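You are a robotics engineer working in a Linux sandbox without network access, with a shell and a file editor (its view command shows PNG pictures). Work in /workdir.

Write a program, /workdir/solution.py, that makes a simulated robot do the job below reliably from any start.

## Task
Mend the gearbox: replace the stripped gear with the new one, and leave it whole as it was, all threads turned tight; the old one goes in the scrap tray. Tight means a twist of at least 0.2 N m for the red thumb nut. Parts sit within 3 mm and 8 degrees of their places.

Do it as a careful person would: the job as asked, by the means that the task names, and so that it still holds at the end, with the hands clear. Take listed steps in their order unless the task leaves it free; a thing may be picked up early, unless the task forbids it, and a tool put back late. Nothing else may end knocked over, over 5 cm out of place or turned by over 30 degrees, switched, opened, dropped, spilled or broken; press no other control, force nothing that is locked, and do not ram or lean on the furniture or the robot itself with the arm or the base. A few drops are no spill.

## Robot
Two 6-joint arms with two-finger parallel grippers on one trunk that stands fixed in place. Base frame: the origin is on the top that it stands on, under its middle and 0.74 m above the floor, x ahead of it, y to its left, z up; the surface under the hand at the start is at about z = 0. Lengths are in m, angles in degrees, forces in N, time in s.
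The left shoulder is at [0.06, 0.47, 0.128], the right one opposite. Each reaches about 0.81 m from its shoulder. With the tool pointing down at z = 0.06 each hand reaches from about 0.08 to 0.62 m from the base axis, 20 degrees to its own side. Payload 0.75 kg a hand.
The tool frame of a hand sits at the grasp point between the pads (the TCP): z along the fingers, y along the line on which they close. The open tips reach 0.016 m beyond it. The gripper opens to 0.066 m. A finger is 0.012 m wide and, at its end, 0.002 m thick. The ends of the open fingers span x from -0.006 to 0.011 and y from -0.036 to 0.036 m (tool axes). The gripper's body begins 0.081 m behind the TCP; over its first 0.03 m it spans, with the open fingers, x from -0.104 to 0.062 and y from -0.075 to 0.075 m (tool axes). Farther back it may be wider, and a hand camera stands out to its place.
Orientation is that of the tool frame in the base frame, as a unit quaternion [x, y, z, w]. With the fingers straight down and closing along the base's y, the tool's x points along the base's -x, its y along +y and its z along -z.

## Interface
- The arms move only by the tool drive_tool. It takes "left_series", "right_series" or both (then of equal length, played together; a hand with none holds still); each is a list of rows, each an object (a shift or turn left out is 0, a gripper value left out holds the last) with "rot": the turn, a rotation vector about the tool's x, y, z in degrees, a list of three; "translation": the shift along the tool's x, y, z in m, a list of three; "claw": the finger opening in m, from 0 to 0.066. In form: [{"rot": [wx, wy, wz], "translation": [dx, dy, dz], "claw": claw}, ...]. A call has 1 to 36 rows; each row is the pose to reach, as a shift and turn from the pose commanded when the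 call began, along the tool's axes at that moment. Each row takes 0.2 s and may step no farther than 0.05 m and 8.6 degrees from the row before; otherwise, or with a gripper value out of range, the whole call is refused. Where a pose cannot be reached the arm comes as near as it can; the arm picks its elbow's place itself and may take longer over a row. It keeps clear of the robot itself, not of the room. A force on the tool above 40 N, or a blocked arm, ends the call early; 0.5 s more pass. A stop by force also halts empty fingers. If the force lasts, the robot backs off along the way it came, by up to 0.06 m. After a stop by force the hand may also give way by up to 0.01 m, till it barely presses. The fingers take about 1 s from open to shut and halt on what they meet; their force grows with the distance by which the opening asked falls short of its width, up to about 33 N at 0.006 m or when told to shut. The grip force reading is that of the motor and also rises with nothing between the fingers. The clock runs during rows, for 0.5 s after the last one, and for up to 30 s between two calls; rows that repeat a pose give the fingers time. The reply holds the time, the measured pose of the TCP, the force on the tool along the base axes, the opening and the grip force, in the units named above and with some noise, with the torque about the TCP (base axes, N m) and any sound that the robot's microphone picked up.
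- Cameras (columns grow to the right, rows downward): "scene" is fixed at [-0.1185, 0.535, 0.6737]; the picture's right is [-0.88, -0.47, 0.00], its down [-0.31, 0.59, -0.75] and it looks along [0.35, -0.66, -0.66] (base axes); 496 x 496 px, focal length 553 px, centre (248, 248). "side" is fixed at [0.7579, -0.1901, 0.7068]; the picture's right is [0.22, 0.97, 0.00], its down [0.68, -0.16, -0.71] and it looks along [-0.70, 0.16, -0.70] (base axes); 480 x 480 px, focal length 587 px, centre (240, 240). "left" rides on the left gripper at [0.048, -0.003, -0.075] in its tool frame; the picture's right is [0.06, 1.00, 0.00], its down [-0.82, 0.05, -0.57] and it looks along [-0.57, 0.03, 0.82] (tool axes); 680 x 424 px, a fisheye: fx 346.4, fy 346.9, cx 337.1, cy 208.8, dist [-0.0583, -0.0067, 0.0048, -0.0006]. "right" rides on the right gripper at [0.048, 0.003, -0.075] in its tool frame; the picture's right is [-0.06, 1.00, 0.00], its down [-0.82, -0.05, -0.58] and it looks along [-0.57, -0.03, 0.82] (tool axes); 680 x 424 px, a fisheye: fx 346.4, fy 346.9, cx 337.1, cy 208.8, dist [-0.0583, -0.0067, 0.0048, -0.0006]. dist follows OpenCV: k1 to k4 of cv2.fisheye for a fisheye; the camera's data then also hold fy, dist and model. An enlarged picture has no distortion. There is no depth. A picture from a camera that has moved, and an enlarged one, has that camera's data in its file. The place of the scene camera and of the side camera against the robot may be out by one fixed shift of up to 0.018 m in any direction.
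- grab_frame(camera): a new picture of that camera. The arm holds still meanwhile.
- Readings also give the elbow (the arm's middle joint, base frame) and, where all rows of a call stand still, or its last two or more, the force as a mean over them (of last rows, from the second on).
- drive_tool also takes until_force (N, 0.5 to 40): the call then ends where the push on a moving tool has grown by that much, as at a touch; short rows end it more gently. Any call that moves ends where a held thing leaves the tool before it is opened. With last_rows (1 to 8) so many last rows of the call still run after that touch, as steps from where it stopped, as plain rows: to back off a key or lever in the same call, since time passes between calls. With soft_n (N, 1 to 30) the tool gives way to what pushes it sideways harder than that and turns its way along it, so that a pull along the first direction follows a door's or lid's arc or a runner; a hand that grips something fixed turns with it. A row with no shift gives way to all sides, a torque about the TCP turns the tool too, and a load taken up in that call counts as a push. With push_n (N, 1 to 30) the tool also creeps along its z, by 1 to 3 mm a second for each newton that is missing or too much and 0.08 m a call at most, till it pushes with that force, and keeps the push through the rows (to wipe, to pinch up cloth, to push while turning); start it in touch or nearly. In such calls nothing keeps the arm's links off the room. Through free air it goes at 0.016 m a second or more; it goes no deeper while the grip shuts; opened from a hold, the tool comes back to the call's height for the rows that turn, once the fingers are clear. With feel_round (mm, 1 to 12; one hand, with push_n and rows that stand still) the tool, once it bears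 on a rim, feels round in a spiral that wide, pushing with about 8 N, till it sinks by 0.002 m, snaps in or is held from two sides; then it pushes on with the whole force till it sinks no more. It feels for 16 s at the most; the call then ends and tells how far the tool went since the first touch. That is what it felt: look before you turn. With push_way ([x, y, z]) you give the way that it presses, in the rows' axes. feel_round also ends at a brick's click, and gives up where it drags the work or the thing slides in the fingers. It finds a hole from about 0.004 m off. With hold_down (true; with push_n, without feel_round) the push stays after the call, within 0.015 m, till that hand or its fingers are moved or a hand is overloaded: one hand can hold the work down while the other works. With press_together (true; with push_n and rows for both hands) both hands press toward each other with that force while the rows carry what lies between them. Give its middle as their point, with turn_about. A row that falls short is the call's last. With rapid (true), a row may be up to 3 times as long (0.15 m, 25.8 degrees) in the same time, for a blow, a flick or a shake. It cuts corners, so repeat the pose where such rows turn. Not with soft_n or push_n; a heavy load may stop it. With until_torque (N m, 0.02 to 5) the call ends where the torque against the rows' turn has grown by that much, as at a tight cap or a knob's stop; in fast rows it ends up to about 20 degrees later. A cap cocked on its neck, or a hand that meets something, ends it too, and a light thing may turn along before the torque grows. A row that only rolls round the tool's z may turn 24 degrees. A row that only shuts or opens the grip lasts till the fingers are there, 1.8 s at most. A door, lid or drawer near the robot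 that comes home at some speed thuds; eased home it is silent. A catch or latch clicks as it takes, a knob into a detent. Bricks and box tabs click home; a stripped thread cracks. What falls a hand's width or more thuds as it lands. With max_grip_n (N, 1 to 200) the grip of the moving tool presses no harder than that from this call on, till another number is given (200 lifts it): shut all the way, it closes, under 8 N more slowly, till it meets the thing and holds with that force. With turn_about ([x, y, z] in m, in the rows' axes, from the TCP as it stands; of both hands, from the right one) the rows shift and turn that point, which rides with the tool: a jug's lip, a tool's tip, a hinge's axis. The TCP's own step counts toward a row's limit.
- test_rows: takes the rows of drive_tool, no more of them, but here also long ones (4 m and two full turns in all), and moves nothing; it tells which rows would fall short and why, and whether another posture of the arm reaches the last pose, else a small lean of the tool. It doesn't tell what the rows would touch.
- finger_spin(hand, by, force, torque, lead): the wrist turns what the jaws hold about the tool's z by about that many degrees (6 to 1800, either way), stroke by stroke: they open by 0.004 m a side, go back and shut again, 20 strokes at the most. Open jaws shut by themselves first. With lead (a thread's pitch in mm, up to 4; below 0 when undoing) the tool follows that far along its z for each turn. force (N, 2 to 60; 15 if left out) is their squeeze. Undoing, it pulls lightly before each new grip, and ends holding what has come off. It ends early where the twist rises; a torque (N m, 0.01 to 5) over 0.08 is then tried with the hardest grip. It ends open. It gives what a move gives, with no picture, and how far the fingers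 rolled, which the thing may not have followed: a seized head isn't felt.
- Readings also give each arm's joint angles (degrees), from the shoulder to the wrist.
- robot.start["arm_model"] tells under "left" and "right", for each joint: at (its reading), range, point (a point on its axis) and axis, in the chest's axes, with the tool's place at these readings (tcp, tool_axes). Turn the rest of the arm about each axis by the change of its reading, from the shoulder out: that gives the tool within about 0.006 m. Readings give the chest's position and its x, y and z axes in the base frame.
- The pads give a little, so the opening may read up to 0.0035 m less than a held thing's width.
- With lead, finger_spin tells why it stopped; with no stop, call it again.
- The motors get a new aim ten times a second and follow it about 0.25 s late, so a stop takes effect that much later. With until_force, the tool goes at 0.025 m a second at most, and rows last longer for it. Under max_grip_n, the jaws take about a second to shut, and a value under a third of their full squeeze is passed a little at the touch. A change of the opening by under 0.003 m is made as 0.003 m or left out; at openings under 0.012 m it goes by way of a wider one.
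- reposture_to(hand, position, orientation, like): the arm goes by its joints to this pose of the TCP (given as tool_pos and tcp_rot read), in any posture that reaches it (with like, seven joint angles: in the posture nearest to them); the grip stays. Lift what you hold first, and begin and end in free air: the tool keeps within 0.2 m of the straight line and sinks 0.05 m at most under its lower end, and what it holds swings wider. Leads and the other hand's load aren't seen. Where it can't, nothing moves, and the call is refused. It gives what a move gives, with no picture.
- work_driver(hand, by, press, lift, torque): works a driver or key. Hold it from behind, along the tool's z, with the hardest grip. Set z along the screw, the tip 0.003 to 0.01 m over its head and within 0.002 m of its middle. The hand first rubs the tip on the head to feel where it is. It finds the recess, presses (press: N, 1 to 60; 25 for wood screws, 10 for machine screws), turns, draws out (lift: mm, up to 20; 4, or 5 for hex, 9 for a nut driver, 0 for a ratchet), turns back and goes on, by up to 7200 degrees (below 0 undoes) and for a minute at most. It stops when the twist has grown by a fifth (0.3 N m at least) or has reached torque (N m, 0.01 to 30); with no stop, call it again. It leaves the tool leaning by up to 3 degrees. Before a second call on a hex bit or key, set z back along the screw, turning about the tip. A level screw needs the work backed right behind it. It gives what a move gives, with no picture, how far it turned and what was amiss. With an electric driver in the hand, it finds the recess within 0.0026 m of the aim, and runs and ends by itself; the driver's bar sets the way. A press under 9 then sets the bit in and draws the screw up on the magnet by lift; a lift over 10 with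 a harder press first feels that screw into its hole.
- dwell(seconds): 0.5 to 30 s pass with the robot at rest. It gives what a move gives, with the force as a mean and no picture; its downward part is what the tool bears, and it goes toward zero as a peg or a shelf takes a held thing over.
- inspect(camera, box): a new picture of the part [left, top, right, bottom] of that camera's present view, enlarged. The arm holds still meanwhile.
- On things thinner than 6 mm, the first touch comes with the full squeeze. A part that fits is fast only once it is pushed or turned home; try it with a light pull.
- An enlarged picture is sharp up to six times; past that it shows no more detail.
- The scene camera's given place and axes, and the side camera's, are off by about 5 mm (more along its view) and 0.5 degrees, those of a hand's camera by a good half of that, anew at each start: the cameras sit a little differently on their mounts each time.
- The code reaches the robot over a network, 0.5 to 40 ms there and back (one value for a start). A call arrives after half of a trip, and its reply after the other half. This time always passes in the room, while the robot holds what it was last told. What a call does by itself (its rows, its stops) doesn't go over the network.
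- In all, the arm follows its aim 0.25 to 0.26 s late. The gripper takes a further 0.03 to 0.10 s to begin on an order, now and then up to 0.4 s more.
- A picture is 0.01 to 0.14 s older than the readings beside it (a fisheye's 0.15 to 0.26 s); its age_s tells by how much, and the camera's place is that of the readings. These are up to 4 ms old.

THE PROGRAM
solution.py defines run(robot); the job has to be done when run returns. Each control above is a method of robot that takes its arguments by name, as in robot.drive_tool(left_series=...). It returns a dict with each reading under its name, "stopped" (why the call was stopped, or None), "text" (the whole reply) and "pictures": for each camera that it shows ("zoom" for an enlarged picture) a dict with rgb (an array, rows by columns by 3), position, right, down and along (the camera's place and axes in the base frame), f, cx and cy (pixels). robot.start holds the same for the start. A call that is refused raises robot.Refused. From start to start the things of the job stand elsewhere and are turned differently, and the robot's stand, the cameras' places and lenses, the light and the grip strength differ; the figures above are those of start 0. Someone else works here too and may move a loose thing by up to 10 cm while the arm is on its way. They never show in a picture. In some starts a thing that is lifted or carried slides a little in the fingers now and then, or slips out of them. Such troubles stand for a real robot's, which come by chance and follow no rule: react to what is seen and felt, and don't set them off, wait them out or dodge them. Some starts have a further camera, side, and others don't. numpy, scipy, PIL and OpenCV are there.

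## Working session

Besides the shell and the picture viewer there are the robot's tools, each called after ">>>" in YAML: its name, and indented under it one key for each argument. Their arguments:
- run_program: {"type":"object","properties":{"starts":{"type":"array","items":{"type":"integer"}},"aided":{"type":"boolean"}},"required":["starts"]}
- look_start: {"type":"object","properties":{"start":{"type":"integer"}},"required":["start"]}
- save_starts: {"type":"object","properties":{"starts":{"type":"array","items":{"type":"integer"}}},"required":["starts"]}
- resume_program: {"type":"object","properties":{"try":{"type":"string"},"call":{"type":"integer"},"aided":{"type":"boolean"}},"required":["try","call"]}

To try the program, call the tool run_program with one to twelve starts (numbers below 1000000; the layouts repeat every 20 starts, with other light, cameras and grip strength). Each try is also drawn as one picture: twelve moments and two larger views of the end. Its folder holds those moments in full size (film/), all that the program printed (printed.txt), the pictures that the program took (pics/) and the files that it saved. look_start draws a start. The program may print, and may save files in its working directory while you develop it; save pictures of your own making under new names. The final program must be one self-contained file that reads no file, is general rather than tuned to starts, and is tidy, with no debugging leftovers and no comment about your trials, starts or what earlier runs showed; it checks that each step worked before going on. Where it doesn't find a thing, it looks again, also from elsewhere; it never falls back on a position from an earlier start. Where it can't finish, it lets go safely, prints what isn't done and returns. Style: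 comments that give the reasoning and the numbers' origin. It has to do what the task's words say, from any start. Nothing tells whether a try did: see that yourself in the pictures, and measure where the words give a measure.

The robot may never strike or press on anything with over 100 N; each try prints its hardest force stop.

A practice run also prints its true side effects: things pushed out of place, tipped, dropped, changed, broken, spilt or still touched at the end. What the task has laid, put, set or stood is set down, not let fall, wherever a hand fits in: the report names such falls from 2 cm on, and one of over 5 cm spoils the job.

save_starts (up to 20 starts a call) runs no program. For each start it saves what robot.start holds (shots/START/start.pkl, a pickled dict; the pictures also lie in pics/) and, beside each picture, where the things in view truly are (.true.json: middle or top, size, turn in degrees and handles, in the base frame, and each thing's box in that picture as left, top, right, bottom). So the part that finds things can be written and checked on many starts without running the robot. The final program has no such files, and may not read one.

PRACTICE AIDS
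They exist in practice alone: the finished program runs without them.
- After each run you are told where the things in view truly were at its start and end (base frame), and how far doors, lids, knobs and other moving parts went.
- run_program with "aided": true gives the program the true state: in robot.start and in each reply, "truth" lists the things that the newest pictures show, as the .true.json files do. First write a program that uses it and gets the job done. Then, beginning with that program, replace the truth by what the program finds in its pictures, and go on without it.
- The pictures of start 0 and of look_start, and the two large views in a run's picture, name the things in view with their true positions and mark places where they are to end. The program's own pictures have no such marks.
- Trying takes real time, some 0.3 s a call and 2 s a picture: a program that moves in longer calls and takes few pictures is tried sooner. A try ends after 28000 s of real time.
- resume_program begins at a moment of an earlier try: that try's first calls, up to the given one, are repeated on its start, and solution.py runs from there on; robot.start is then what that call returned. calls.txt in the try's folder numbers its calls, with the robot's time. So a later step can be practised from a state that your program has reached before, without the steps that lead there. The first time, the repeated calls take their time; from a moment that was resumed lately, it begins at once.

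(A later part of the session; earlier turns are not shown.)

```bash
cd /workdir/dev; cat src/10_geometry.py src/20_view.py
```

```text
import cv2
import numpy as np
from scipy import ndimage
from scipy.spatial.transform import Rotation

UP = np.array([0.0, 0.0, 1.0])
DEG = np.pi / 180


class Trouble(Exception):
    """A step did not work. The caller tries again or gives the job up."""


# ---------------------------------------------------------------- rigid motions

def frame(turn=None, at=(0, 0, 0)):
    """4 x 4 pose from a rotation matrix and a position."""
    pose = np.eye(4)
    if turn is not None:
        pose[:3, :3] = turn
    pose[:3, 3] = at
    return pose


def rotation(vector):
    return cv2.Rodrigues(np.asarray(vector, float))[0]


def rotvec(matrix):
    return Rotation.from_matrix(matrix[:3, :3]).as_rotvec()


def flat(x, y, z=0.0, yaw=0.0):
    """Pose of something that stands level, turned by yaw."""
    return frame(rotation([0, 0, yaw]), (x, y, z))


def yaw_of(pose):
    return np.arctan2(pose[1, 0] - pose[0, 1], pose[0, 0] + pose[1, 1])


def tilt_of(pose):
    return np.arccos(np.clip(pose[2, 2], -1, 1))


def inverse(pose):
    return frame(pose[:3, :3].T, -pose[:3, :3].T @ pose[:3, 3])


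def carry(pose, points):
    return np.asarray(points, float) @ pose[:3, :3].T + pose[:3, 3]


def raised(pose, height):
    return frame(pose[:3, :3], pose[:3, 3] + height * UP)


def nudged(pose, step):
    """The pose shifted by step[:3] and turned about its own origin by step[3:]."""
    return frame(rotation(step[3:6]) @ pose[:3, :3], pose[:3, 3] + step[:3])


def gap(goal, pose):
    """The step that nudged() needs to bring pose to goal."""
    return np.r_[goal[:3, 3] - pose[:3, 3], rotvec(goal[:3, :3] @ pose[:3, :3].T)]


def squared_up(matrix):
    u, _, v = np.linalg.svd(np.asarray(matrix, float))
    return u @ v


def norm(v):
    return np.linalg.norm(v, axis=-1)


def wrapped(angle, period=2 * np.pi):
    return (angle + period / 2) % period - period / 2


def jacobian(fun, x, step=1e-5):
    base = fun(x)
    return base, np.stack([(fun(x + step * e) - base) / step for e in np.eye(len(x))], -1)


def lattice(*axes):
    """All combinations of the axes' values, one to a row."""
    return np.stack(np.meshgrid(*axes, indexing="ij"), -1).reshape(-1, len(axes)).astype(float)


def span(reach, step):
    """Values from -reach to reach, with 0 among them."""
    n = int(np.ceil(reach / step - 1e-9))
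    return np.arange(-n, n + 1) * step


class Belief:
    """One joint Gaussian estimate of all that the pictures calibrate, in named blocks."""

    def __init__(self):
        self.x, self.cov, self.blocks = np.zeros(0), np.zeros((0, 0)), {}

    def add(self, name, spread):
        self.blocks[name] = slice(len(self.x), len(self.x) + len(spread))
        self.x, self.cov = np.pad(self.x, (0, len(spread))), np.pad(self.cov, (0, len(spread)))
        self.loosen(name, spread)

    def of(self, name, x=None):
        return (self.x if x is None else x)[self.blocks[name]]

    def loosen(self, name, spread, keep=1.0):
        """Keeps that share of a block's value and adds fresh uncertainty to it."""
        block = self.blocks[name]
        self.x[block] *= keep
        self.cov[block] *= keep
        self.cov[:, block] *= keep
        self.cov[block, block] += np.diag(np.square(spread))


# ---------------------------------------------------------------- pictures

class View:
    """One picture with its lens. `pose` is the camera's place: as read, until a better one is known."""

    def __init__(self, picture):
        self.rgb = cv2.GaussianBlur(picture["rgb"].astype(np.float32), (0, 0), 0.6)
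        self.size = np.array(self.rgb.shape[1::-1])
        axes = np.array([picture["right"], picture["down"], picture["along"]]).T
        self.pose = frame(squared_up(axes), picture["position"])
        self.focal = np.array([picture["f"], picture.get("fy", picture["f"])])
        self.centre = np.array([picture["cx"], picture["cy"]]) - 0.5  # array indices name the pixels' middles
        self.dist = picture["dist"] if picture.get("model") == "fisheye" else None
        self.free = np.ones(self.rgb.shape[:2], np.uint8)
        if self.dist is not None:
            # The fisheye's round border lies about 345 px from its centre.
            self.free[:] = 0
            cv2.circle(self.free, tuple(int(c) for c in self.centre), 330, 1, -1)

    def _bend(self, angle):
        a, k = angle * angle, self.dist
        return 1 + a * (k[0] + a * (k[1] + a * (k[2] + a * k[3])))

    def pixels(self, points):
        """Where points, given in the camera's frame, lie in the picture."""
        xy, z = points[..., :2], points[..., 2:]
        if self.dist is None:
            return self.centre + self.focal * xy / np.maximum(z, 1e-4)
        radius = norm(xy)[..., None] + 1e-12
        angle = np.minimum(np.arctan2(radius, z), 1.5)
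        return self.centre + self.focal * xy / radius * angle * self._bend(angle)

    def project(self, points):
        """The same for points in the base frame."""
        return self.pixels(carry(inverse(self.pose), points))

    def ground(self, pixels, height):
        """Where the pixels' rays meet the level plane at that height."""
        xy = (np.asarray(pixels, float) - self.centre) / self.focal
        radius = norm(xy)[..., None] + 1e-12
        angle = np.arctan(radius)
        if self.dist is not None:
            for _ in range(8):
                angle = radius / self._bend(angle)
        rays = np.concatenate([xy / radius * np.sin(angle), np.cos(angle)], -1) @ self.pose[:3, :3].T
        return self.pose[:3, 3] + rays * (height - self.pose[2, 3]) / np.minimum(rays[..., 2:], -1e-3)

    def colours(self, pixels):
        p = np.asarray(pixels, np.float32).reshape(-1, 2)
        grid = np.pad(p, ((0, -len(p) % 256), (0, 0))).reshape(-1, 256, 2)  # remap wants a picture-shaped map
        found = cv2.remap(self.rgb, grid, None, cv2.INTER_LINEAR, borderMode=cv2.BORDER_REPLICATE)
        return found.reshape(-1, 3)[:len(p)].reshape(np.shape(pixels)[:-1] + (3,))

    def shows(self, pixels, margin=3):
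        """Which pixels lie in the picture and are not hidden by the hand or its load."""
        inside = np.all((pixels >= margin) & (pixels < self.size - margin), -1)
        p = np.clip(pixels, 0, self.size - 1).astype(int)
        return inside & (self.free[p[..., 1], p[..., 0]] > 0)

    def hide(self, points, grow=3):
        """Marks the convex hull of points (base frame) as hidden."""
        hull = cv2.convexHull(np.clip(self.project(points), -5000, 5000).astype(np.int32))
        cv2.fillConvexPoly(self.free, hull, 0)
        cv2.polylines(self.free, [hull], True, 0, 2 * grow)


def light(rgb):
    return rgb.mean(-1) + 8


def tint(rgb, name):
    """How strongly a colour leans to a hue, whatever the brightness (grey is 0)."""
    r, g, b = rgb[..., 0], rgb[..., 1], rgb[..., 2]
    lead = {"green": lambda: g - np.maximum(r, b), "blue": lambda: b - np.maximum(r, g),
            "red": lambda: r - np.maximum(g, b), "yellow": lambda: np.minimum(r, g) - b}[name]()
    return lead / light(rgb)


def is_mat(rgb):
    return tint(rgb, "green") > 0.12


# ---------------------------------------------------------------- fitting outlines

# Kinds of edge: the mix of red, green and blue that falls from inside to
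# outside, and a test of the colours on the two sides. The further kind "face"
# needs no colours: it is where the colour stops being that of the face nearby.
EDGE_KINDS = {
    "on_mat": ((0.5, -1, 0.5), lambda i, o: is_mat(o) & (tint(i, "green") < 0.6 * tint(o, "green"))),
    "pale": ((0.33, 0.34, 0.33), lambda i, o: (light(i) > 1.3 * light(o)) & (tint(i, "yellow") < 0.2)
             & (np.maximum(tint(o, "blue"), tint(o, "red")) < 0.3)),
    "brass": ((0.5, 0.5, -1), lambda i, o: (tint(i, "yellow") > 0.18) & (tint(o, "yellow") < 0.6 * tint(i, "yellow"))),
    "blue": ((-0.5, -0.5, 1), lambda i, o: (tint(i, "blue") > 0.25) & (tint(o, "blue") < 0.6 * tint(i, "blue"))),
    "red": ((1, -0.5, -0.5), lambda i, o: (tint(i, "red") > 0.4) & (tint(o, "red") < 0.5 * tint(i, "red"))),
    "dark": ((-0.33, -0.34, -0.33), lambda i, o: light(o) > 1.25 * light(i)),
}
FACE_INSET = 0.0025  # how far inside an edge the face's colour is taken


class Edges:
    """Points on a model's edges, each with its tangent, its outward side, its kind and a point on its face."""

    FIELDS = ("points", "along", "out", "kind", "core")

    def __init__(self, pieces):
        for k, name in enumerate(self.FIELDS):
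            setattr(self, name, np.concatenate([piece[k] for piece in pieces]))

    def only(self, keep):
        return Edges([[getattr(self, name)[keep] for name in self.FIELDS]])

    def moved(self, pose):
        turn = pose[:3, :3].T
        return carry(pose, self.points), self.along @ turn, self.out @ turn, self.kind, carry(pose, self.core)


def edge_piece(points, along, out, kind, core=None):
    along, out = np.broadcast_to(along, points.shape), np.broadcast_to(out, points.shape)
    return points, along, out, np.array([kind] * len(points), object), points - FACE_INSET * out if core is None else core


def line_edge(a, b, out, kind, spacing=0.003):
    a, b = np.asarray(a, float), np.asarray(b, float)
    n = max(2, int(norm(b - a) / spacing))
    return edge_piece(a + (np.arange(n)[:, None] + 0.5) / n * (b - a), (b - a) / norm(b - a), np.array(out, float), kind)


def radial(angles):
    return np.c_[np.cos(angles), np.sin(angles), 0 * angles]


def hole_edge(centre, radius, n=12):
    out = radial(np.arange(n) * 2 * np.pi / n)
    return edge_piece(centre + radius * out, np.cross(UP, out), -out, "face")


def seek_edges(view, edges, reach):
    """Searches across edges (camera frame). Gives the pixels found, their normals, and which were found and shown."""
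    at = view.pixels(edges.points)
    along = view.pixels(edges.points + 1e-4 * edges.along) - at
    along /= norm(along)[:, None] + 1e-12
    normal = np.c_[-along[:, 1], along[:, 0]]
    normal *= np.sign(np.sum(normal * (view.pixels(edges.points + 1e-4 * edges.out) - at), 1))[:, None]
    # Half-pixel steps; the slope is taken over 2 px and the two sides' colours 2.5 px away.
    offsets = np.arange(-reach - 3, reach + 3.01, 0.5)
    across = at[:, None] + offsets[:, None] * normal[:, None]
    profile = sum(view.colours(across + s * along[:, None]) for s in (-0.8, 0, 0.8)) / 3
    slope, allowed = np.zeros((len(at), len(offsets) - 10)), np.zeros((len(at), len(offsets) - 10), bool)
    for kind in set(edges.kind):
        these = edges.kind == kind
        p = profile[these]
        if kind == "face":
            value = -norm(p - view.colours(view.pixels(edges.core[these]))[:, None]) / np.sqrt(3)
            allowed[these] = value[:, 8:-2] < 1.6 * value[:, 2:-8] - 2
        else:
            mix, test = EDGE_KINDS[kind]
            value = p @ np.array(mix, np.float32)
            allowed[these] = test(p[:, :-10], p[:, 10:])
        slope[these] = value[:, 3:-7] - value[:, 7:-3]
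    offsets = offsets[5:-5]
    peak = (slope[:, 1:-1] >= slope[:, :-2]) & (slope[:, 1:-1] > slope[:, 2:]) & (slope[:, 1:-1] > 3)
    score = slope[:, 1:-1] * (peak & allowed[:, 1:-1]) / (1 + (offsets[1:-1] / reach) ** 2)
    rows, best = np.arange(len(at)), score.argmax(1) + 1
    a, b, c = (slope[rows, best + k] for k in (-1, 0, 1))
    shift = offsets[best] + 0.25 * (a - c) / np.minimum(a - 2 * b + c, -1e-6)
    found = at + np.clip(shift, -reach, reach)[:, None] * normal
    shown = view.shows(at) & view.shows(view.pixels(edges.core))
    return found, normal, (score.max(1) > 0) & view.shows(found) & shown, shown


class Fit:
    """Result of fit_edges: parameters, their covariance, and how many and what share of the edges were met."""

    def __init__(self, x, cov, met=0, share=0.0):
        self.x, self.cov, self.met, self.share = x, cov, met, share


def fit_edges(view, models, place, x, cov, reaches, guess=None):
    """Moves rigid bodies until their edges lie on the picture's.

    place(x) gives each body's pose in the camera's frame, and its model gives
    its Edges as an eye at some place sees them. x and cov are the prior;
    `reaches` are the search ranges in pixels, round by round.
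    """
    prior, mean = np.linalg.inv(cov), x
    x = np.array(x if guess is None else guess, float)
    for reach in reaches:
        poses = place(x)
        bodies = [model(inverse(pose)[:3, 3]) for model, pose in zip(models, poses)]
        found, normal, valid, shown = seek_edges(view, Edges([b.moved(p) for b, p in zip(bodies, poses)]), reach)
        if valid.sum() < 8:
            return Fit(mean, cov)

        def misses(v):
            points = np.vstack([carry(pose, body.points) for body, pose in zip(bodies, place(v))])
            return np.sum((view.pixels(points) - found) * normal, 1)

        miss, slope = jacobian(misses, x)
        for scale in np.maximum(0.5, reach * np.array([0.5, 0.3, 0.15])):
            # Robust weights: a wrong edge far from the model has almost no pull.
            # Neighbouring samples share their errors, so each counts as 1.5 px at best.
            weight = valid / (1 + (miss / scale) ** 2) ** 2 / max(scale, 1.5) ** 2
            information = slope.T @ (slope * weight[:, None]) + prior
            x = x - np.linalg.solve(information, slope.T @ (weight * miss) + prior @ (x - mean))
            miss = misses(x)
    met = valid & (np.abs(miss) < 1.0)
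    fit = Fit(x, np.linalg.inv(information), int(met.sum()), met.sum() / max(shown.sum(), 1))
    fit.debug = (found - 0 * normal + miss[:, None] * normal, valid, shown, miss)  # DEV
    return fit


def outline_scores(view, edges, poses, across=0.0005):
    """For each pose (camera frame): how plainly the face's colour ends at the model's edges, from -1 to 1."""
    samples = np.stack([edges.core, edges.points - across * edges.out, edges.points + across * edges.out])
    at = view.pixels(np.einsum("nij,kpj->knpi", poses[:, :3, :3], samples, optimize=True) + poses[:, None, :3, 3])
    core, inside, outside = view.colours(at)
    near, far = norm(inside - core), norm(outside - core)
    shown = view.shows(at).all(0)
    # A pose that shows few of its edges must not win by chance.
    return ((far - near) / (far + near + 0.15 * light(core)) * shown).sum(1) / (shown.sum(1) + 0.15 * len(edges.points))
```

```bash
cd /workdir/dev; cat src/30_models.py src/50_arm.py
```

```text
# ---------------------------------------------------------------- solids

# A solid is an upright prism with a rounded rectangle as its plan:
# (x, y, half length, half width, rounding radius, bottom, top). The rounding
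# adds to the rectangle, so a cylinder has half sizes of zero.

def pillar(x, y, radius, bottom, top):
    return x, y, 0.0, 0.0, radius, bottom, top


def block(x0, x1, y0, y1, bottom, top):
    return (x0 + x1) / 2, (y0 + y1) / 2, (x1 - x0) / 2, (y1 - y0) / 2, 0.0, bottom, top


def distance_to(solids, points):
    """Distance of each point from the nearest solid; below zero inside."""
    s = np.asarray(solids, float)[:, None]
    side = np.abs(points[:, :2] - s[..., :2]) - s[..., 2:4]
    plan = norm(np.maximum(side, 0)) + np.minimum(side.max(-1), 0) - s[..., 4]
    rise = np.maximum(s[..., 5] - points[:, 2], points[:, 2] - s[..., 6])
    return (np.hypot(np.maximum(plan, 0), np.maximum(rise, 0)) + np.minimum(np.maximum(plan, rise), 0)).min(0)


def hidden_by(solids, eye, points, margin=0.001):
    """Which points the solids hide from an eye above them: each sight line is tried at several heights."""
    hidden = np.zeros(len(points), bool)
    ray = (eye - points) / np.maximum(eye[2] - points[:, 2:], 1e-3)
    for x, y, dx, dy, radius, bottom, top in solids:
        heights = np.linspace(bottom, top, 2 + int((top - bottom) / 0.004))[:, None]
        climb = heights - points[:, 2]
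        side = np.abs(points[:, :2] + climb[..., None] * ray[:, :2] - (x, y)) - (dx, dy)
        hidden |= ((climb > 0.0015) & (norm(np.maximum(side, 0)) < radius + margin)).any(0)
    return hidden


def skin(solids, spacing=0.008):
    """Points on the upper and lower rims of the solids."""
    points = []
    for x, y, dx, dy, radius, bottom, top in solids:
        out = radial(np.arange(24) * 15 * DEG + 0.01)[:, :2]
        corners = (x, y) + np.sign(out) * (dx, dy) + radius * out
        for a, b in zip(corners, np.roll(corners, -1, 0)):
            line = np.linspace(a, b, int(np.ceil(norm(b - a) / spacing)), endpoint=False)
            points += [(*p, z) for p in line for z in (bottom, top)]
    return np.array(points)


def box_outline(eye, centre, half, top, bottom, kind, corner=0.0, spacing=0.003):
    """Outline of a level box: its foot on the sides that face the eye, its top on the others."""
    pieces = []
    for axis in (0, 1):
        for sign in (-1, 1):
            out, along = sign * np.eye(3)[axis], np.eye(3)[1 - axis] * (half[1 - axis] - corner - 0.0005)
            middle = np.r_[centre, 0] + out * half[axis]
            middle[2] = bottom if (eye - middle) @ out > 0 else top
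            pieces.append(line_edge(middle - along, middle + along, out, kind, spacing))
    return pieces


# ---------------------------------------------------------------- the gearbox

# All sizes in this section and the next were measured in close pictures.
# Gearbox frame: on the bench under the bridge's middle, y along the bridge
# toward the motor's end, x toward the motor's side.
STUD_Y, STUD_TOP, POST_TOP = (0.084, -0.084), 0.092, 0.065
SHAFT_Y, SHAFT_TOP, SHOULDER_Z = (0.034, -0.002, -0.038), 0.076, (0.020, 0.031, 0.042)
BRIDGE_TOP = 0.074
FIXTURE = block(-0.044, 0.099, -0.126, 0.126, 0.0, 0.014)
CASE_SOLIDS = [pillar(0, y, 0.0075, 0.014, POST_TOP) for y in STUD_Y] \
    + [pillar(0, y, 0.003, POST_TOP, STUD_TOP) for y in STUD_Y] \
    + [pillar(0, y, 0.007, 0.014, z) for y, z in zip(SHAFT_Y, SHOULDER_Z)] \
    + [pillar(0, y, 0.003, z, SHAFT_TOP) for y, z in zip(SHAFT_Y, SHOULDER_Z)] \
    + [block(0.028, 0.095, 0.046, 0.079, 0.010, 0.043), block(-0.013, 0.028, 0.057, 0.067, 0.020, 0.031)]  # motor, worm
# The six brass blocks leave the case 1.4 mm of play each way: (x, y, half sizes).
BLOCKS = [(x, y, 0.0042, 0.0133) for x in (-0.0374, 0.0374) for y in (-0.026, 0.026)] \
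    + [(0.0, y, 0.0123, 0.0042) for y in (-0.1035, 0.1035)]


def fixture_edges(eye):
    pieces = box_outline(eye, (0.0275, 0), (0.0714, 0.1259), 0.007, 0.002, "on_mat")
    for x, y, dx, dy in BLOCKS:
        pieces += box_outline(eye, (x, y), (dx, dy), 0.0145, 0.0145, "brass", spacing=0.002)
    return Edges(pieces)


def case_edges(eye):
    return Edges(box_outline(eye, (0, 0), (0.032, 0.098), 0.014, 0.014, "pale", 0.008, 0.002))


# ---------------------------------------------------------------- the loose parts

# A part's frame lies in the middle of its underside, with z up.

def toothed_edge(teeth, profile, height, core, kind="face"):
    """Outline of a toothed face. `profile` is half a tooth as (radius, share of the pitch from its middle)."""
    half = np.array(profile)
    radius = np.tile(np.r_[half[::-1, 0], half[:, 0]], teeth)
    angle = (np.arange(teeth)[:, None] + np.r_[-half[::-1, 1], half[:, 1]]).ravel() * 2 * np.pi / teeth
    corners = radius[:, None] * radial(angle) + height * UP
    step = np.roll(corners, -1, 0) - corners
    points, along = corners + step / 2, step / norm(step)[:, None]
    return edge_piece(points, along, np.cross(along, UP), kind,
                      core * radial(np.arctan2(points[:, 1], points[:, 0])) + height * UP)


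class Gear:
    """A wheel of 34 teeth, 10 mm thick, with a pinion or a hexagon hub on top."""
    period, height, across, tip_height, middle = 2 * np.pi / 34, 0.022, 0.019, 0.0118, 0.006
    solids = [pillar(0, 0, 0.0265, 0, 0.010), pillar(0, 0, 0.012, 0.010, 0.022)]
    outline = Edges([toothed_edge(34, [(0.0265, 0.125), (0.0237, 0.37)], 0.010, 0.0218), hole_edge(0.022 * UP, 0.0033, 16)])

    @classmethod
    def edges(cls, eye):
        return cls.outline.only(~hidden_by(cls.solids[1:], eye, cls.outline.core))


class Nut:
    """The thumb nut: eight lobes, 26 mm across the hollows between them."""
    period, height, across, tip_height, middle = 2 * np.pi / 8, 0.015, 0.026, 0.0025, 0.0075
    solids = [pillar(0, 0, 0.014, 0, 0.015)]
    lobe = [(0.0139, 0.04), (0.0139, 0.13), (0.0132, 0.27), (0.0127, 0.42)]
    rims = [Edges([toothed_edge(8, lobe, 0.0148, 0.0105, "red")]), Edges([toothed_edge(8, lobe, 0.0002, 0.0105, "red")]),
            Edges([toothed_edge(8, lobe, 0.0148, 0.0105), hole_edge(0.015 * UP, 0.00345, 16)])]

    @classmethod
    def edges(cls, eye):
        """Against the background: the top's far rim and the foot's near rim. Also the top's near rim and the bore."""
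        top, foot, face = cls.rims
        facing = [np.sum((eye - rim.points) * rim.out, 1) / norm(eye - rim.points) for rim in cls.rims]
        bore = norm(face.points[:, :2]) < 0.005
        shown = top.only(facing[0] < 0.02), foot.only(facing[1] > 0.15), face.only(bore | (facing[2] > 0.15))
        return Edges([part.moved(np.eye(4)) for part in shown])


class Bridge:
    """The bearing bridge, along y. Its label lies toward +y, and its holes fit that way only."""
    period, height, across, tip_height, middle = 2 * np.pi, 0.009, 0.030, 0.002, 0.0045
    solids = [(0, 0, 0.005, 0.088, 0.010, 0, 0.009)]
    label = np.array([0, 0.059, 0.009])
    holes = [hole_edge(np.array([0, y, 0.009]), 0.0034) for y in STUD_Y + SHAFT_Y]

    @classmethod
    def edges(cls, eye):
        return Edges(box_outline(eye, (0, 0), (0.015, 0.098), 0.0085, 0.0005, "blue", 0.010) + cls.holes)


class Tray:
    period, height, middle = np.pi, 0.030, 0.015
    floor = 0.004
    solids = [block(x, x + 0.006, -0.055, 0.055, 0, 0.03) for x in (-0.065, 0.059)] \
        + [block(-0.065, 0.065, y, y + 0.006, 0, 0.03) for y in (-0.055, 0.049)]

    @classmethod
    def edges(cls, eye):
        return Edges(box_outline(eye, (0, 0), (0.065, 0.055), 0.030, 0.0, "red", 0.004, 0.004))


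# ---------------------------------------------------------------- the hand

# The finger's outline in the tool frame, triangulated from pictures at several
# openings: (x, y outward from the pad's face, z).
TIP_FRONT, TIP_BACK = (0.0087, -0.0001, 0.0152), (-0.0012, -0.0001, 0.0152)
OUTER_EDGE = (0.0087, 0.0018, 0.0152), (0.0135, 0.0122, -0.0088)
INNER_EDGE_END = (-0.0142, 0.0035, -0.0208)
TIP = np.array([0.0037, 0.0, 0.0156])  # the middle between the fingers' ends
TIP_HALF_WIDTH = 0.005
# Sections of a finger, (z, x from, x to, y from, y to), and the boxes of the
# hand's body, (x, y and z ranges), both read from side views.
FINGER_SECTIONS = np.array([(0.0156, -0.0012, 0.0087, 0, 0.002), (-0.039, -0.021, 0.023, 0.005, 0.025),
                            (-0.050, -0.023, 0.031, 0.006, 0.0265), (-0.072, -0.016, 0.024, 0.007, 0.0265)])
BODY_BOXES = [((-0.016, 0.025), (-0.075, 0.075), (-0.100, -0.070)),  # rail
              ((0.025, 0.064), (-0.012, 0.012), (-0.092, -0.068)),  # camera
              ((-0.110, -0.036), (-0.025, 0.025), (-0.142, -0.096)),  # housing on the back
              ((-0.036, 0.030), (-0.030, 0.030), (-0.230, -0.085))]  # motor and wrist
BODY_POINTS = np.vstack([lattice(*[np.linspace(a, b, 2 + int((b - a) / 0.02)) for a, b in box]) for box in BODY_BOXES])
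FINGER_SKIN = np.array([(x, y, z) for z in np.linspace(0.0156, -0.072, 23)
                        for x0, x1, y0, y1 in [[np.interp(-z, -FINGER_SECTIONS[:, 0], c) for c in FINGER_SECTIONS.T[1:]]]
                        for x in np.linspace(x0, x1, 2 + int((x1 - x0) / 0.006)) for y in (y0, y1)])


def on_finger(points, side, width):
    return (np.asarray(points, float) + (0, width / 2, 0)) * (1, side, 1)


def finger_edges(width):
    pieces = []
    for side in (-1, 1):
        front, back, end, a, b = on_finger([TIP_FRONT, TIP_BACK, INNER_EDGE_END, *OUTER_EDGE], side, width)
        pieces += [line_edge(a, b, (0.5, side * 0.5, 0.5), "dark", 0.001),
                   line_edge(front - [0.001, 0, 0], back + [0.001, 0, 0], (0, -side * 0.7, 0.7), "dark", 0.0007),
                   line_edge(back, end, (-0.7, -side * 0.7, 0), "dark", 0.0015)]
    return Edges(pieces)


def hide_fingers(view, tool, width):
    """Masks both fingers, each as a blade and a root."""
    blade = [TIP_FRONT, TIP_BACK, OUTER_EDGE[0], (0.0165, 0.019, -0.024), (-0.0175, 0.0044, -0.030), (-0.0285, 0.0075, -0.060)]
    root = [(0.0165, 0.005, -0.024), (0.020, 0.005, -0.032), (0.020, 0.030, -0.032), (0.020, 0.070, -0.032),
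            (-0.0285, 0.0075, -0.060), (0.015, 0.070, -0.068), (0.015, 0.008, -0.068)]
    for side in (-1, 1):
        for shape in (blade, root):
            view.hide(carry(tool, on_finger(shape, side, width)))
# ---------------------------------------------------------------- the arms

DOWN = np.diag([-1.0, 1.0, -1.0])


def upright(x, y, z, yaw=0.0):
    """Tool pose with the fingers straight down; at yaw 0 they close along y and the camera is on the -x side."""
    return frame(rotation([0, 0, yaw]) @ DOWN, (x, y, z))


class Chain:
    """Kinematics of one arm, from the model that the robot gives at the start."""

    JOINTS = [0, 1, 3, 4, 5, 6]  # the third of the seven readings is a dummy

    def __init__(self, start, side):
        model, chest = start["arm_model"][side], np.array(start["chest position"])
        self.zero = np.radians(model["at"])[self.JOINTS]
        self.limits = np.radians(model["range"])[self.JOINTS]
        self.points = np.array(model["point"])[self.JOINTS] + chest
        self.axes = np.array(model["axis"])[self.JOINTS]
        self.axes /= norm(self.axes)[:, None]
        self.home = frame(squared_up(np.array(model["tool_axes"]).T), np.array(model["tcp"]) + chest)

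    def forward(self, q):
        """The tool's pose and its Jacobian."""
        turn, shift, axes, points = np.eye(3), np.zeros(3), [], []
        for axis, point, angle in zip(self.axes, self.points, q - self.zero):
            axes.append(turn @ axis)
            points.append(turn @ point + shift)
            step = rotation(axis * angle)
            shift, turn = shift + turn @ (point - step @ point), turn @ step
        pose = frame(turn, shift) @ self.home
        return pose, np.vstack([np.cross(axes, pose[:3, 3] - np.array(points)).T, np.array(axes).T])

    def pose(self, q):
        return self.forward(q)[0]


class Arm:
    def __init__(self, robot, side):
        self.robot, self.side = robot, side
        self.chain = Chain(robot.start, side)
        self.note(robot.start)
        self.aim = self.q.copy()
        # Command minus angle at which each joint slides, backward and forward.
        self.slip = np.radians([[-0.1, -1.3, -0.7, -0.2, -0.2, -0.2], [0.1, 0.1, 0.2, 0.2, 0.2, 0.2]])
        self.base = np.eye(4)
        self.patch = np.zeros(6)
        sign = 1 if side == "left" else -1
        self.mount = frame(squared_up([[sign * 0.060, -0.8165, -0.5743], [0.9982, sign * 0.049, sign * 0.0347],
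                                       [0, -0.5753, 0.818]]), [0.0477, -sign * 0.003, -0.075])

    def note(self, reply):
        """Takes in a reply's readings; joint angles (0.1 degree) and tool pose (0.1 mm) refine each other."""
        self.reply = reply
        q = np.radians(reply[self.side + "_joint angles"])[Chain.JOINTS]
        read = frame(Rotation.from_quat(reply[self.side + "_tcp_rot"]).as_matrix(), reply[self.side + "_tool_pos"])
        pose, slope = self.chain.forward(q)
        weight = np.array([1e4] * 3 + [500] * 3)
        rows = np.vstack([slope * weight[:, None], 573 * np.eye(6)])
        self.q = q + np.linalg.lstsq(rows, np.r_[weight * gap(read, pose), np.zeros(6)], rcond=None)[0]
        self.width = reply[self.side + "_width"]
        self.force = np.array(reply[self.side + "_force"])

    def tool_at(self, q):
        return nudged(self.base @ self.chain.pose(q), self.patch)

    @property
    def tool(self):
        return self.tool_at(self.q)

    def joints_for(self, goal, q=None):
        q = (self.q if q is None else q).copy()
        turn = np.kron(np.eye(2), self.base[:3, :3])
        for _ in range(40):
            miss = gap(goal, self.tool_at(q))
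            if np.abs(miss).max() < 1e-6:
                break
            slope = turn @ self.chain.forward(q)[1]
            q += np.clip(np.linalg.solve(slope.T @ slope + 1e-5 * np.eye(6), slope.T @ miss), -0.3, 0.3)
        return q

    def play(self, aims, claw=None, **options):
        origin = inverse(self.chain.pose(self.aim))
        rows = []
        for aim in aims:
            step = origin @ self.chain.pose(aim)
            rows.append({"translation": step[:3, 3].tolist(), "rot": np.degrees(rotvec(step)).tolist()})
            if claw is not None:
                rows[-1]["claw"] = float(claw)
        before = self.q
        self.note(self.robot.drive_tool(**{self.side + "_series": rows}, **options))
        self.aim = aims[-1].copy()
        if self.reply["stopped"]:
            print("STOP", self.reply["stopped"])
            self.aim = self.q + self.slip.mean(0)
        return before

    def travel(self, goal, step=0.03, **options):
        start = self.tool
        way = gap(goal, start)
        n = int(max(1, np.ceil(norm(way[:3]) / step), np.ceil(norm(way[3:]) / np.radians(6.5))))
        q, aims = self.q, []
        for k in range(1, n + 1):
            last, q = q, self.joints_for(nudged(start, way * k / n), q)
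            lean = np.clip((q - last) / np.radians(0.15), -1, 1)
            aims.append(q + self.slip.mean(0) + lean * np.ptp(self.slip, axis=0) / 2)
        for k in range(0, n, 36):
            before = self.play(aims[k:k + 36], **options)
        if not self.reply["stopped"]:
            self.learn(before, np.abs(lean) >= 1, (lean > 0).astype(int))

    def settle(self, goal, across=0.0005, height=0.001, tilt=0.5, tries=12):
        for n in range(tries):
            miss = gap(goal, self.tool)
            if norm(miss[:2]) < across and abs(miss[2]) < height and np.degrees(norm(miss[3:])) < tilt:
                break
            want = self.joints_for(goal) - self.q
            move = np.abs(want) > np.radians([0.04, 0.08, 0.08, 0.12, 0.12, 0.2])
            forward = (want > 0).astype(int)
            j = np.arange(6)
            aim = np.where(move, self.q + want + self.slip[forward, j], self.q + self.slip.mean(0))
            before = self.play([aim])
            self.learn(before, move, forward)
        if n>8: print('settle', n, (gap(goal, self.tool)[:3]*1e3).round(1))

    def learn(self, before, move, forward):
        for j in np.flatnonzero(move):
            self.slip[forward[j], j] = self.aim[j] - self.q[j]
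            sign = 2 * forward[j] - 1
            least = np.radians([0.1, 0.8, 0.5, 0.2, 0.2, 0.2][j])
            if self.slip[1, j] - self.slip[0, j] < least:
                self.slip[1 - forward[j], j] = self.slip[forward[j], j] - sign * least

    def grip(self, width, rows=1, **options):
        self.play([self.aim] * rows, claw=width, **options)

    def picture(self):
        reply = self.robot.grab_frame(camera=self.side)
        view = View(reply["pictures"][self.side])
        if self.side + "_width" in reply:
            self.note(reply)
        return view

    def find_fingers(self, view):
        edges = finger_edges(self.width)
        place = lambda x: (lambda p, t=inverse(nudged(self.mount, x)): carry(t, p))
        fit = fit_edges(view, lambda x: edges, place, np.zeros(6), [0.003] * 3 + [0.005] * 3, (20, 8, 4, 3))
        print('fingers', fit.x[:3]*1e3, fit.share)
        self.mount = nudged(self.mount, fit.x)

    def look(self, gears, bridge, reaches=(10, 5, 3, 3), spread=(0.003, 0.01)):
        view = self.picture()
        hide_fingers(view, self.mount, self.width)
        tool = self.tool
        camera = lambda x: nudged(tool, x) @ self.mount
        place = lambda x: (lambda p, t=inverse(camera(x)): carry(t, p))
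        fit = fit_edges(view, lambda x: gearbox_edges(camera(x)[:3, 3], gears, bridge), place, np.zeros(6),
                        np.repeat(spread, 3), reaches)
        self.patch = gap(nudged(tool, fit.x), self.base @ self.chain.pose(self.q))
        print(' look', (fit.x[:3]*1e3).round(1), np.degrees(fit.x[3:]).round(1), fit.met, round(fit.share,2), 'tool',(self.tool[:3,3]*1e3).round(1))
        return view
```

```bash
cd /workdir/dev; cat dbg.py mont.py last.sh; echo ------; cat e5.py; echo -----; cat e6.py; echo; cat e4.py | head -120; ls ../runs ../runs/016_start0 ../runs/016_start0/pics | head -150
```

```text
import json,glob,pickle,sys
def _src(*names):
    import glob
    return ''.join(open(f).read() for f in sorted(glob.glob('/workdir/dev/src/*.py')) if not names or any(n in f for n in names))
exec(_src())
np.set_printoptions(precision=4,suppress=True,linewidth=200)
def load(f):
    f=f[:-4] if f.endswith('.png') else f
    d=json.load(open(f+'.json')); d['rgb']=cv2.imread(f+'.png')[:,:,::-1].copy(); return d
def draw(view,fit,scale=2,crop=None,gamma=0.7):
    im=(255*(np.clip(view.rgb[:,:,::-1],0,255)/255)**gamma).astype('uint8'); im[view.free==0]//=2
    im=cv2.resize(im,None,fx=scale,fy=scale,interpolation=cv2.INTER_CUBIC)
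    for f in (fit if isinstance(fit,list) else [fit]):
        if f is None or not hasattr(f,'debug'): continue
        edges,found,normal,valid,shown,miss,place=f.debug
        at=view.pixels(place(f.x)(edges.points))
        for a,v,s,m in zip(at,valid,shown,miss):
            if s: cv2.circle(im,tuple(((a+.5)*scale*16-8).astype(int)),16,(0,255,0) if v and abs(m)<1.2 else (0,160,255) if v else (0,0,255),-1,cv2.LINE_AA,4)
    if crop: im=im[int(crop[1]*scale):int(crop[3]*scale),int(crop[0]*scale):int(crop[2]*scale)]
    return np.ascontiguousarray(im)
def montage(ims,cols,out='/tmp/m.png',labels=None):
    h=max(i.shape[0] for i in ims); w=max(i.shape[1] for i in ims)
    ims=[np.pad(i,((0,h-i.shape[0]),(0,w-i.shape[1]),(0,0))) for i in ims]
    for i,l in zip(ims,labels or []): cv2.putText(i,str(l),(5,15),0,0.5,(0,255,255),1)
    while len(ims)%cols: ims.append(ims[0]*0)
    cv2.imwrite(out,np.vstack([np.hstack(ims[i:i+cols]) for i in range(0,len(ims),cols)]))
import cv2,sys,numpy as np
# usage: mont.py cols width files...
cols=int(sys.argv[1]); w=int(sys.argv[2]); fs=sys.argv[3:]
ims=[]
for f in fs:
    i=cv2.imread(f); i=cv2.resize(i,(w,int(round(w*i.shape[0]/i.shape[1]))),interpolation=cv2.INTER_AREA)
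    cv2.putText(i,f.split('/')[-1][:-4],(5,15),0,0.5,(0,255,255),1); ims.append(i)
h=max(i.shape[0] for i in ims)
ims=[np.pad(i,((0,h-i.shape[0]),(0,0),(0,0))) for i in ims]
while len(ims)%cols: ims.append(ims[0]*0)
cv2.imwrite('/tmp/m.png',np.vstack([np.hstack(ims[i:i+cols]) for i in range(0,len(ims),cols)]))
#!/bin/bash
n=$(ls /workdir/runs | sort | tail -1 | cut -d_ -f1); for d in /workdir/runs/${n}_*; do echo == $d; cat $d/printed.txt; done
------
R=np.radians
def run(robot):
    robot,a=restore(robot,BLOB)
    rng=np.random.default_rng(1)
    log=[]
    def shot(tag):
        a.note(robot.dwell(seconds=.5)); r0=a.reply; r=robot.grab_frame(camera=a.side)
        if not log: print(r.keys(),r['text'],r0['text'][-600:])
        log.append(dict(tag=tag,side=a.side,q=a.q.copy(),aim=a.aim.copy(),width=a.width,force=a.force,torque=r0[a.side+'_torque'],pic=r['pictures'][a.side],tool=a.tool))
    a.travel(upright(0,0,.135,0),claw=.066); shot('small')
    for i in range(24):
        p=upright(*(np.r_[0,0,.135]+rng.uniform(-.006,.006,3)),R(rng.uniform(-3,3)))
        a.travel(p); shot('small')
    for i in range(30):
        yaw=R([-90,-45,0,45,90,135,180,135,90,45,0,-45][i%12]+rng.uniform(-15,15))
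        p=nudged(upright(rng.uniform(-.04,.02),rng.uniform(-.09,.06),rng.uniform(.135,.2),yaw),np.r_[0,0,0,R(rng.uniform(-12,12)),R(rng.uniform(-3,12)),0])
        p[:3,3]+=p[:3,0]*rng.uniform(0,.04)*np.array([1,1,0])
        p[0,3]=max(p[0,3],-.05)
        a.travel(p); shot('big')
    a.travel(upright(0,-.02,.125,0)); 
    for yy in (-.084,-.038,-.002,.034,.084):
        a.travel(upright(-.03,yy-.0,.125,0)); shot('z')
        r=robot.inspect(camera='right',box=[260,60,420,220]); log.append(dict(tag='zoom',pic=r['pictures']['zoom']))
    pickle.dump(log,open('log.pkl','wb'))
    # side views of the hand
    a.travel(upright(-.02,-.12,.2,0),claw=.03)
    sc=robot.start['pictures'].get('scene') or robot.grab_frame(camera='scene')['pictures']['scene']
    v=View(sc); at=np.r_[.21,-.13,.17]
    d=at-v.read[:3,3]; d/=norm(d); z=-UP+d*d[2]; z/=norm(z)
    out=[]
    for k,roll in enumerate((0,45,90,135,180)):
        x=rotation(z*R(roll))@np.cross(d,z)
        T=frame(np.c_[x,np.cross(z,x),z],at)
        if k==0:
            if abs(a.joints_for(a.base@T)[5])>2: print('wrist',a.joints_for(a.base@T))
        r=robot.reposture_to(hand='right',position=at.tolist(),orientation=Rotation.from_matrix(T[:3,:3]).as_quat().tolist())
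        a.note(r); c=v.pixels(carry(inverse(v.read),at-.085*z))
        r=robot.inspect(camera='scene',box=[int(c[0]-90),int(c[1]-90),int(c[0]+90),int(c[1]+90)])
        out.append(dict(pic=r['pictures']['zoom'],tool=a.chain.pose(a.q),width=a.width))
        pickle.dump(out,open('hand.pkl','wb'))
-----
R=np.radians
def run(robot):
    robot,a=restore(robot,BLOB)
    log=[]
    a.travel(upright(0,-.15,.135,0),claw=.066)
    parts=dict(new=(.031,-.232,.011),mid=(-.113,-.238,.011),out=(-.041,-.229,.011),old=(.028,-.155,.011),nut=(-.071,-.158,.008),b0=(-.075,-.08,.005),b1=(-.075,-.01,.005),b2=(-.075,.05,.005))
    for name,p in parts.items():
        for yaw,off in ((90,.048),(90,-.02)) if name[0]!='b' else ((0,0),):
            T=upright(*p[:2],.11 if name in('old','b0','b1','b2') else .075,R(yaw)); T[:3,3]-=T[:3,0]*off
            a.travel(T); a.note(robot.dwell(seconds=.5))
            v=a.picture(); cam=a.tool@a.mount; c=v.pixels(carry(inverse(cam),p)); h=int(346*(.05 if name[0]=='b' else .034)/norm(cam[:3,3]-p))
            box=np.clip([c[0]-h,c[1]-h,c[0]+h,c[1]+h],0,[679,423,679,423]).astype(int).tolist()
            r=robot.inspect(camera='right',box=box); log.append(dict(name=name,p=p,pic=r['pictures']['zoom'],cam=cam,q=a.q,read=v.read))
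    pickle.dump(log,open('log.pkl','wb'))

R=np.radians
def go(a,x,y,z,yaw,tol=.002,**k):
    a.travel(upright(x,y,z,R(yaw)),**k); a.settle(upright(x,y,z,R(yaw)),tol,max(tol,.001))
def setdown(a,x,y,z,yaw,opening):
    go(a,x,y,z+.012,yaw)
    a.travel(upright(x,y,z-.008,R(yaw)),step=.002,until_force=5); print('  down',(a.tool[:3,3]*1e3).round(1),z,a.force)
    a.grip(opening); a.travel(upright(x,y,.13,R(yaw)))
def run(robot):
    robot,a=restore(robot,BLOB)
    go(a,0,0,.11,90)
    go(a,0,0,.080,90,.0007,step=.008,claw=.045); a.picture()
    a.grip(0); print(a.width,a.force); a.travel(upright(0,0,.115,R(90)),step=.004); a.picture(); print(tr(robot,'bridge'),a.tool[:3,3])
    go(a,-.075,-.01,.125,90); a.picture(); print(tr(robot,'bridge'),a.tool[:3,3])
    setdown(a,-.075,-.01,.016,90,.042); a.picture(); print(tr(robot,'bridge'))
    checkpoint(robot,'bridgeoff',a)
    for i,park in ((2,(-.04,-.23)),(1,(-.11,-.24)),(0,(.03,-.16))):
        y=SHAFT_Y[i]; z=SEAT_Z[i]+.0115+.016
        go(a,0,y,.14,0); a.look(i+1,False)
        go(a,0,y-.004,.11,90,claw=.03); a.picture()
        go(a,0,y-.004,z,90,.0007,step=.008); a.picture()
        a.grip(0); print(a.width,a.force); a.picture()
        a.travel(upright(0,y-.004,.125,R(90)),step=.004); a.picture(); print(tr(robot,'gear'),a.tool[:3,3],a.force,a.width)
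        go(a,*park,.125,90); a.picture()
        setdown(a,*park,.0275,90,.034); a.picture(); print(tr(robot,'gear'))
        checkpoint(robot,'gearoff%d'%i,a)
../runs:
002_start0
003_start12
004_start0
005_start0
006_start0
006_start3
007_start0
008_start0
009_start0
010_start0
011_start0
012_start0
013_start0
014_start0
014_start12
015_start12
016_start0
017_start0
018_start0
019_start0

../runs/016_start0:
calls.txt
ck_bridgeoff.pkl
ck_gearoff0.pkl
ck_gearoff1.pkl
ck_gearoff2.pkl
film
film.png
pics
printed.txt
solution.py

../runs/016_start0/pics:
161_right.json
161_right.png
174_right.json
174_right.png
177_right.json
177_right.png
181_right.json
181_right.png
188_right.json
188_right.png
191_right.json
191_right.png
194_right.json
194_right.png
199_right.json
199_right.png
201_right.json
201_right.png
203_right.json
203_right.png
208_right.json
208_right.png
215_right.json
215_right.png
219_right.json
219_right.png
222_right.json
222_right.png
226_right.json
226_right.png
229_right.json
229_right.png
231_right.json
231_right.png
236_right.json
236_right.png
242_right.json
242_right.png
252_right.json
252_right.png
255_right.json
255_right.png
267_right.json
267_right.png
269_right.json
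269_right.png
271_right.json
271_right.png
277_right.json
277_right.png
286_right.json
286_right.png
```

View /workdir/start0/pics/000_scene.png

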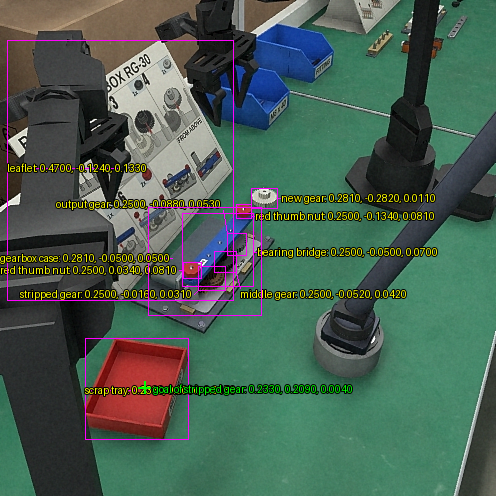

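View /workdir/start0/pics/000_right.png

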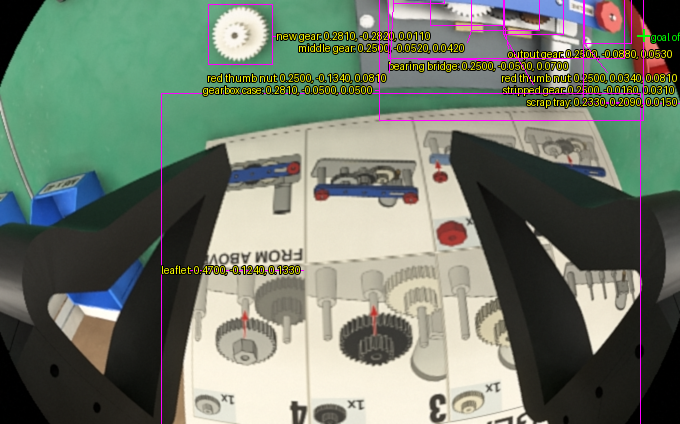

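```bash
cd /workdir; python dev/mont.py 4 480 runs/016_start0/pics/{161,174,181,191,194,199,201,203,208,215,219,222,226,231,242,252,255,267,271,286}_right.png; cat runs/016_start0/printed.txt | head -60; head -c 1500 runs/016_start0/calls.txt; cat runs/016_start0/pics/203_right.json
```

```text
0.0292 [-0.9 -0.1  5.3]
[('bearin', [0.25, -0.05, 0.101], -90.0, 0)] [0.001 0.    0.112]
[('bearin', [0.175, -0.059, 0.114], -90.0, 0)] [-0.075 -0.008  0.125]
STOP stopped in row 1 (right hand): the force on the tool changed by as much as was asked; the commanded pose now lies on the row's line, as far along as the tool got
  down [-73.9  -8.6  29.5] 0.016 [-0.6 -0.1 -0.9]
[('bearin', [0.175, -0.058, 0.005], -90.0, 0)]
CK bridgeoff call 25 t 241.8
 look [-0.7  0.6  1.6] [0.4 0.2 0.1] 425 0.98 tool [ -0.2 -39.  141.6]
0.0177 [ -5.1 -12.1   0. ]
[('new ge', [0.281, -0.282, 0.011], -120.0, 0), ('middle', [0.25, -0.053, 0.042], -90.0, 0), ('output', [0.248, -0.092, 0.105], -90.0, 1), ('stripp', [0.25, -0.016, 0.031], -90.0, 0), ('gearbo', [0.281, -0.05, 0.05], -90.0, 0)] [-0.001 -0.043  0.122] [ 0.   0.2 -8.6] 0.0177
STOP stopped in row 7 (right hand): the force on the tool changed by as much as was asked; the commanded pose now lies on the row's line, as far along as the tool got
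  down [ -39.2 -231.2   28.5] 0.0275 [ 0.6  0.5 -1.8]
[('new ge', [0.281, -0.282, 0.011], -120.0, 0), ('middle', [0.25, -0.053, 0.042], -90.0, 0), ('output', [0.209, -0.279, 0.011], -90.0, 0), ('stripp', [0.25, -0.016, 0.031], -90.0, 0), ('gearbo', [0.281, -0.05, 0.05], -90.0, 0)]
CK gearoff2 call 50 t 268.1
 look [ 1.4  0.2 -5.3] [-0.5  0.2 -0.1] 438 0.99 tool [  1.5  -2.7 133.9]
0.019 [ 1.2 -2.3 -0.2]
[('new ge', [0.281, -0.282, 0.011], -120.0, 0), ('middle', [0.25, -0.052, 0.111], -97.0, 0), ('output', [0.209, -0.279, 0.011], -90.0, 0), ('stripp', [0.25, -0.016, 0.031], -90.0, 0), ('gearbo', [0.281, -0.05, 0.05], -90.0, 0)] [ 0.002 -0.006  0.127] [ 0.1 -0.7 -7.1] 0.019
STOP stopped in row 4 (right hand): the force on the tool changed by as much as was asked; the commanded pose now lies on the row's line, as far along as the tool got
  down [-111.1 -242.4   33.9] 0.0275 [ 0.2  0.5 -4.6]
[('new ge', [0.281, -0.282, 0.011], -120.0, 0), ('middle', [0.137, -0.288, 0.011], -95.0, 0), ('output', [0.209, -0.279, 0.011], -90.0, 0), ('stripp', [0.25, -0.016, 0.031], -90.0, 0), ('gearbo', [0.281, -0.05, 0.05], -90.0, 0)]
CK gearoff1 call 76 t 296.4
 look [-1.7 -0.5  1.4] [-0.2  0.  -0.2] 465 0.97 tool [ -0.2  34.  143. ]
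settle 9 [ 0.5  0.1 -0.1]
0.019 [ 0.  -1.8 -0.2]
[('new ge', [0.281, -0.282, 0.011], -120.0, 0), ('middle', [0.137, -0.288, 0.011], -95.0, 0), ('output', [0.209, -0.279, 0.011], -90.0, 0), ('stripp', [0.249, -0.018, 0.104], -94.0, 1), ('gearbo', [0.281, -0.05, 0.05], -90.0, 0)] [-0.001  0.028  0.121] [-1.  -1.5 -5.2] 0.019
STOP stopped in row 9 (right hand): the force on the tool changed by as much as was asked; the commanded pose now lies on the row's line, as far along as the tool got
  down [  30.3 -159.5   27.9] 0.0275 [-0.1  1.7  4. ]
[('new ge', [0.281, -0.282, 0.011], -120.0, 0), ('middle', [0.137, -0.288, 0.011], -95.0, 0), ('output', [0.209, -0.279, 0.011], -90.0, 0), ('stripp', [0.278, -0.205, 0.011], -93.0, 0), ('gearbo', [0.281, -0.05, 0.05], -90.0, 0)]
CK gearoff0 call 117 t 337.4
1 1.6 s drive_tool
2 2.4 s drive_tool
3 3.1 s drive_tool
4 3.2 s grab_frame
5 6.6 s drive_tool
6 7.4 s drive_tool
7 8.1 s drive_tool
8 8.9 s drive_tool
9 9.8 s drive_tool
10 10.6 s drive_tool
11 11.7 s drive_tool
12 14.6 s drive_tool
13 17.4 s drive_tool
14 20.1 s drive_tool
15 23.3 s drive_tool
16 26.2 s drive_tool
17 28.8 s drive_tool
18 31.7 s drive_tool
19 35.0 s drive_tool
20 37.8 s drive_tool
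21 40.3 s drive_tool
22 43.0 s drive_tool
23 45.6 s drive_tool
24 48.3 s drive_tool
25 50.9 s drive_tool
26 53.8 s drive_tool
27 56.4 s drive_tool
28 59.1 s drive_tool
29 61.7 s drive_tool
30 64.7 s drive_tool
31 67.2 s drive_tool
32 70.1 s drive_tool
33 73.1 s drive_tool
34 75.9 s drive_tool
35 78.4 s drive_tool
36 81.2 s drive_tool
37 83.7 s drive_tool
38 83.8 s grab_frame
39 84.7 s drive_tool
40 85.7 s drive_tool
41 86.6 s drive_tool
42 87.6 s drive_tool
43 88.5 s drive_tool
44 89.5 s drive_tool
45 90.4 s drive_tool
46 90.5 s grab_frame
47 93.8 s drive_tool
48 94.7 s drive_tool
49 94.7 s grab_frame
50 96.3 s drive_tool
51 97.0 s drive_tool
52 98.4 s drive_tool
53 99.4 s drive_tool
54 100.9 s drive_tool
55 101.9 s drive_tool
56 103.2 s drive_tool
57 103.3 s grab_frame
58 105.7 s drive_tool
59 106.4 s drive_tool
60 107.2 s drive_tool
61 107.9 s drive_tool
62 108.7 s drive_tool
63 109.6 s drive_tool
64 110.4 s drive_tool
65 110.4 s grab_frame
66 114.0 s drive_tool
67 114.8 s drive_tool
68 115.5 s drive_tool
69 116.3 s drive_tool
70 117.4 s drive_tool
71 118.2 s drive_tool
72 118.9 {"position": [0.2424, -0.1381, 0.1949], "right": [-0.9992, 0.0371, 0.016], "down": [0.0393, 0.8018, 0.5963], "along": [0.0093, 0.5964, -0.8026], "f": 346.4, "cx": 337.1, "cy": 208.8, "fy": 346.9, "dist": [-0.0583, -0.0067, 0.0048, -0.0006], "model": "fisheye", "age_s": 0.248}
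```

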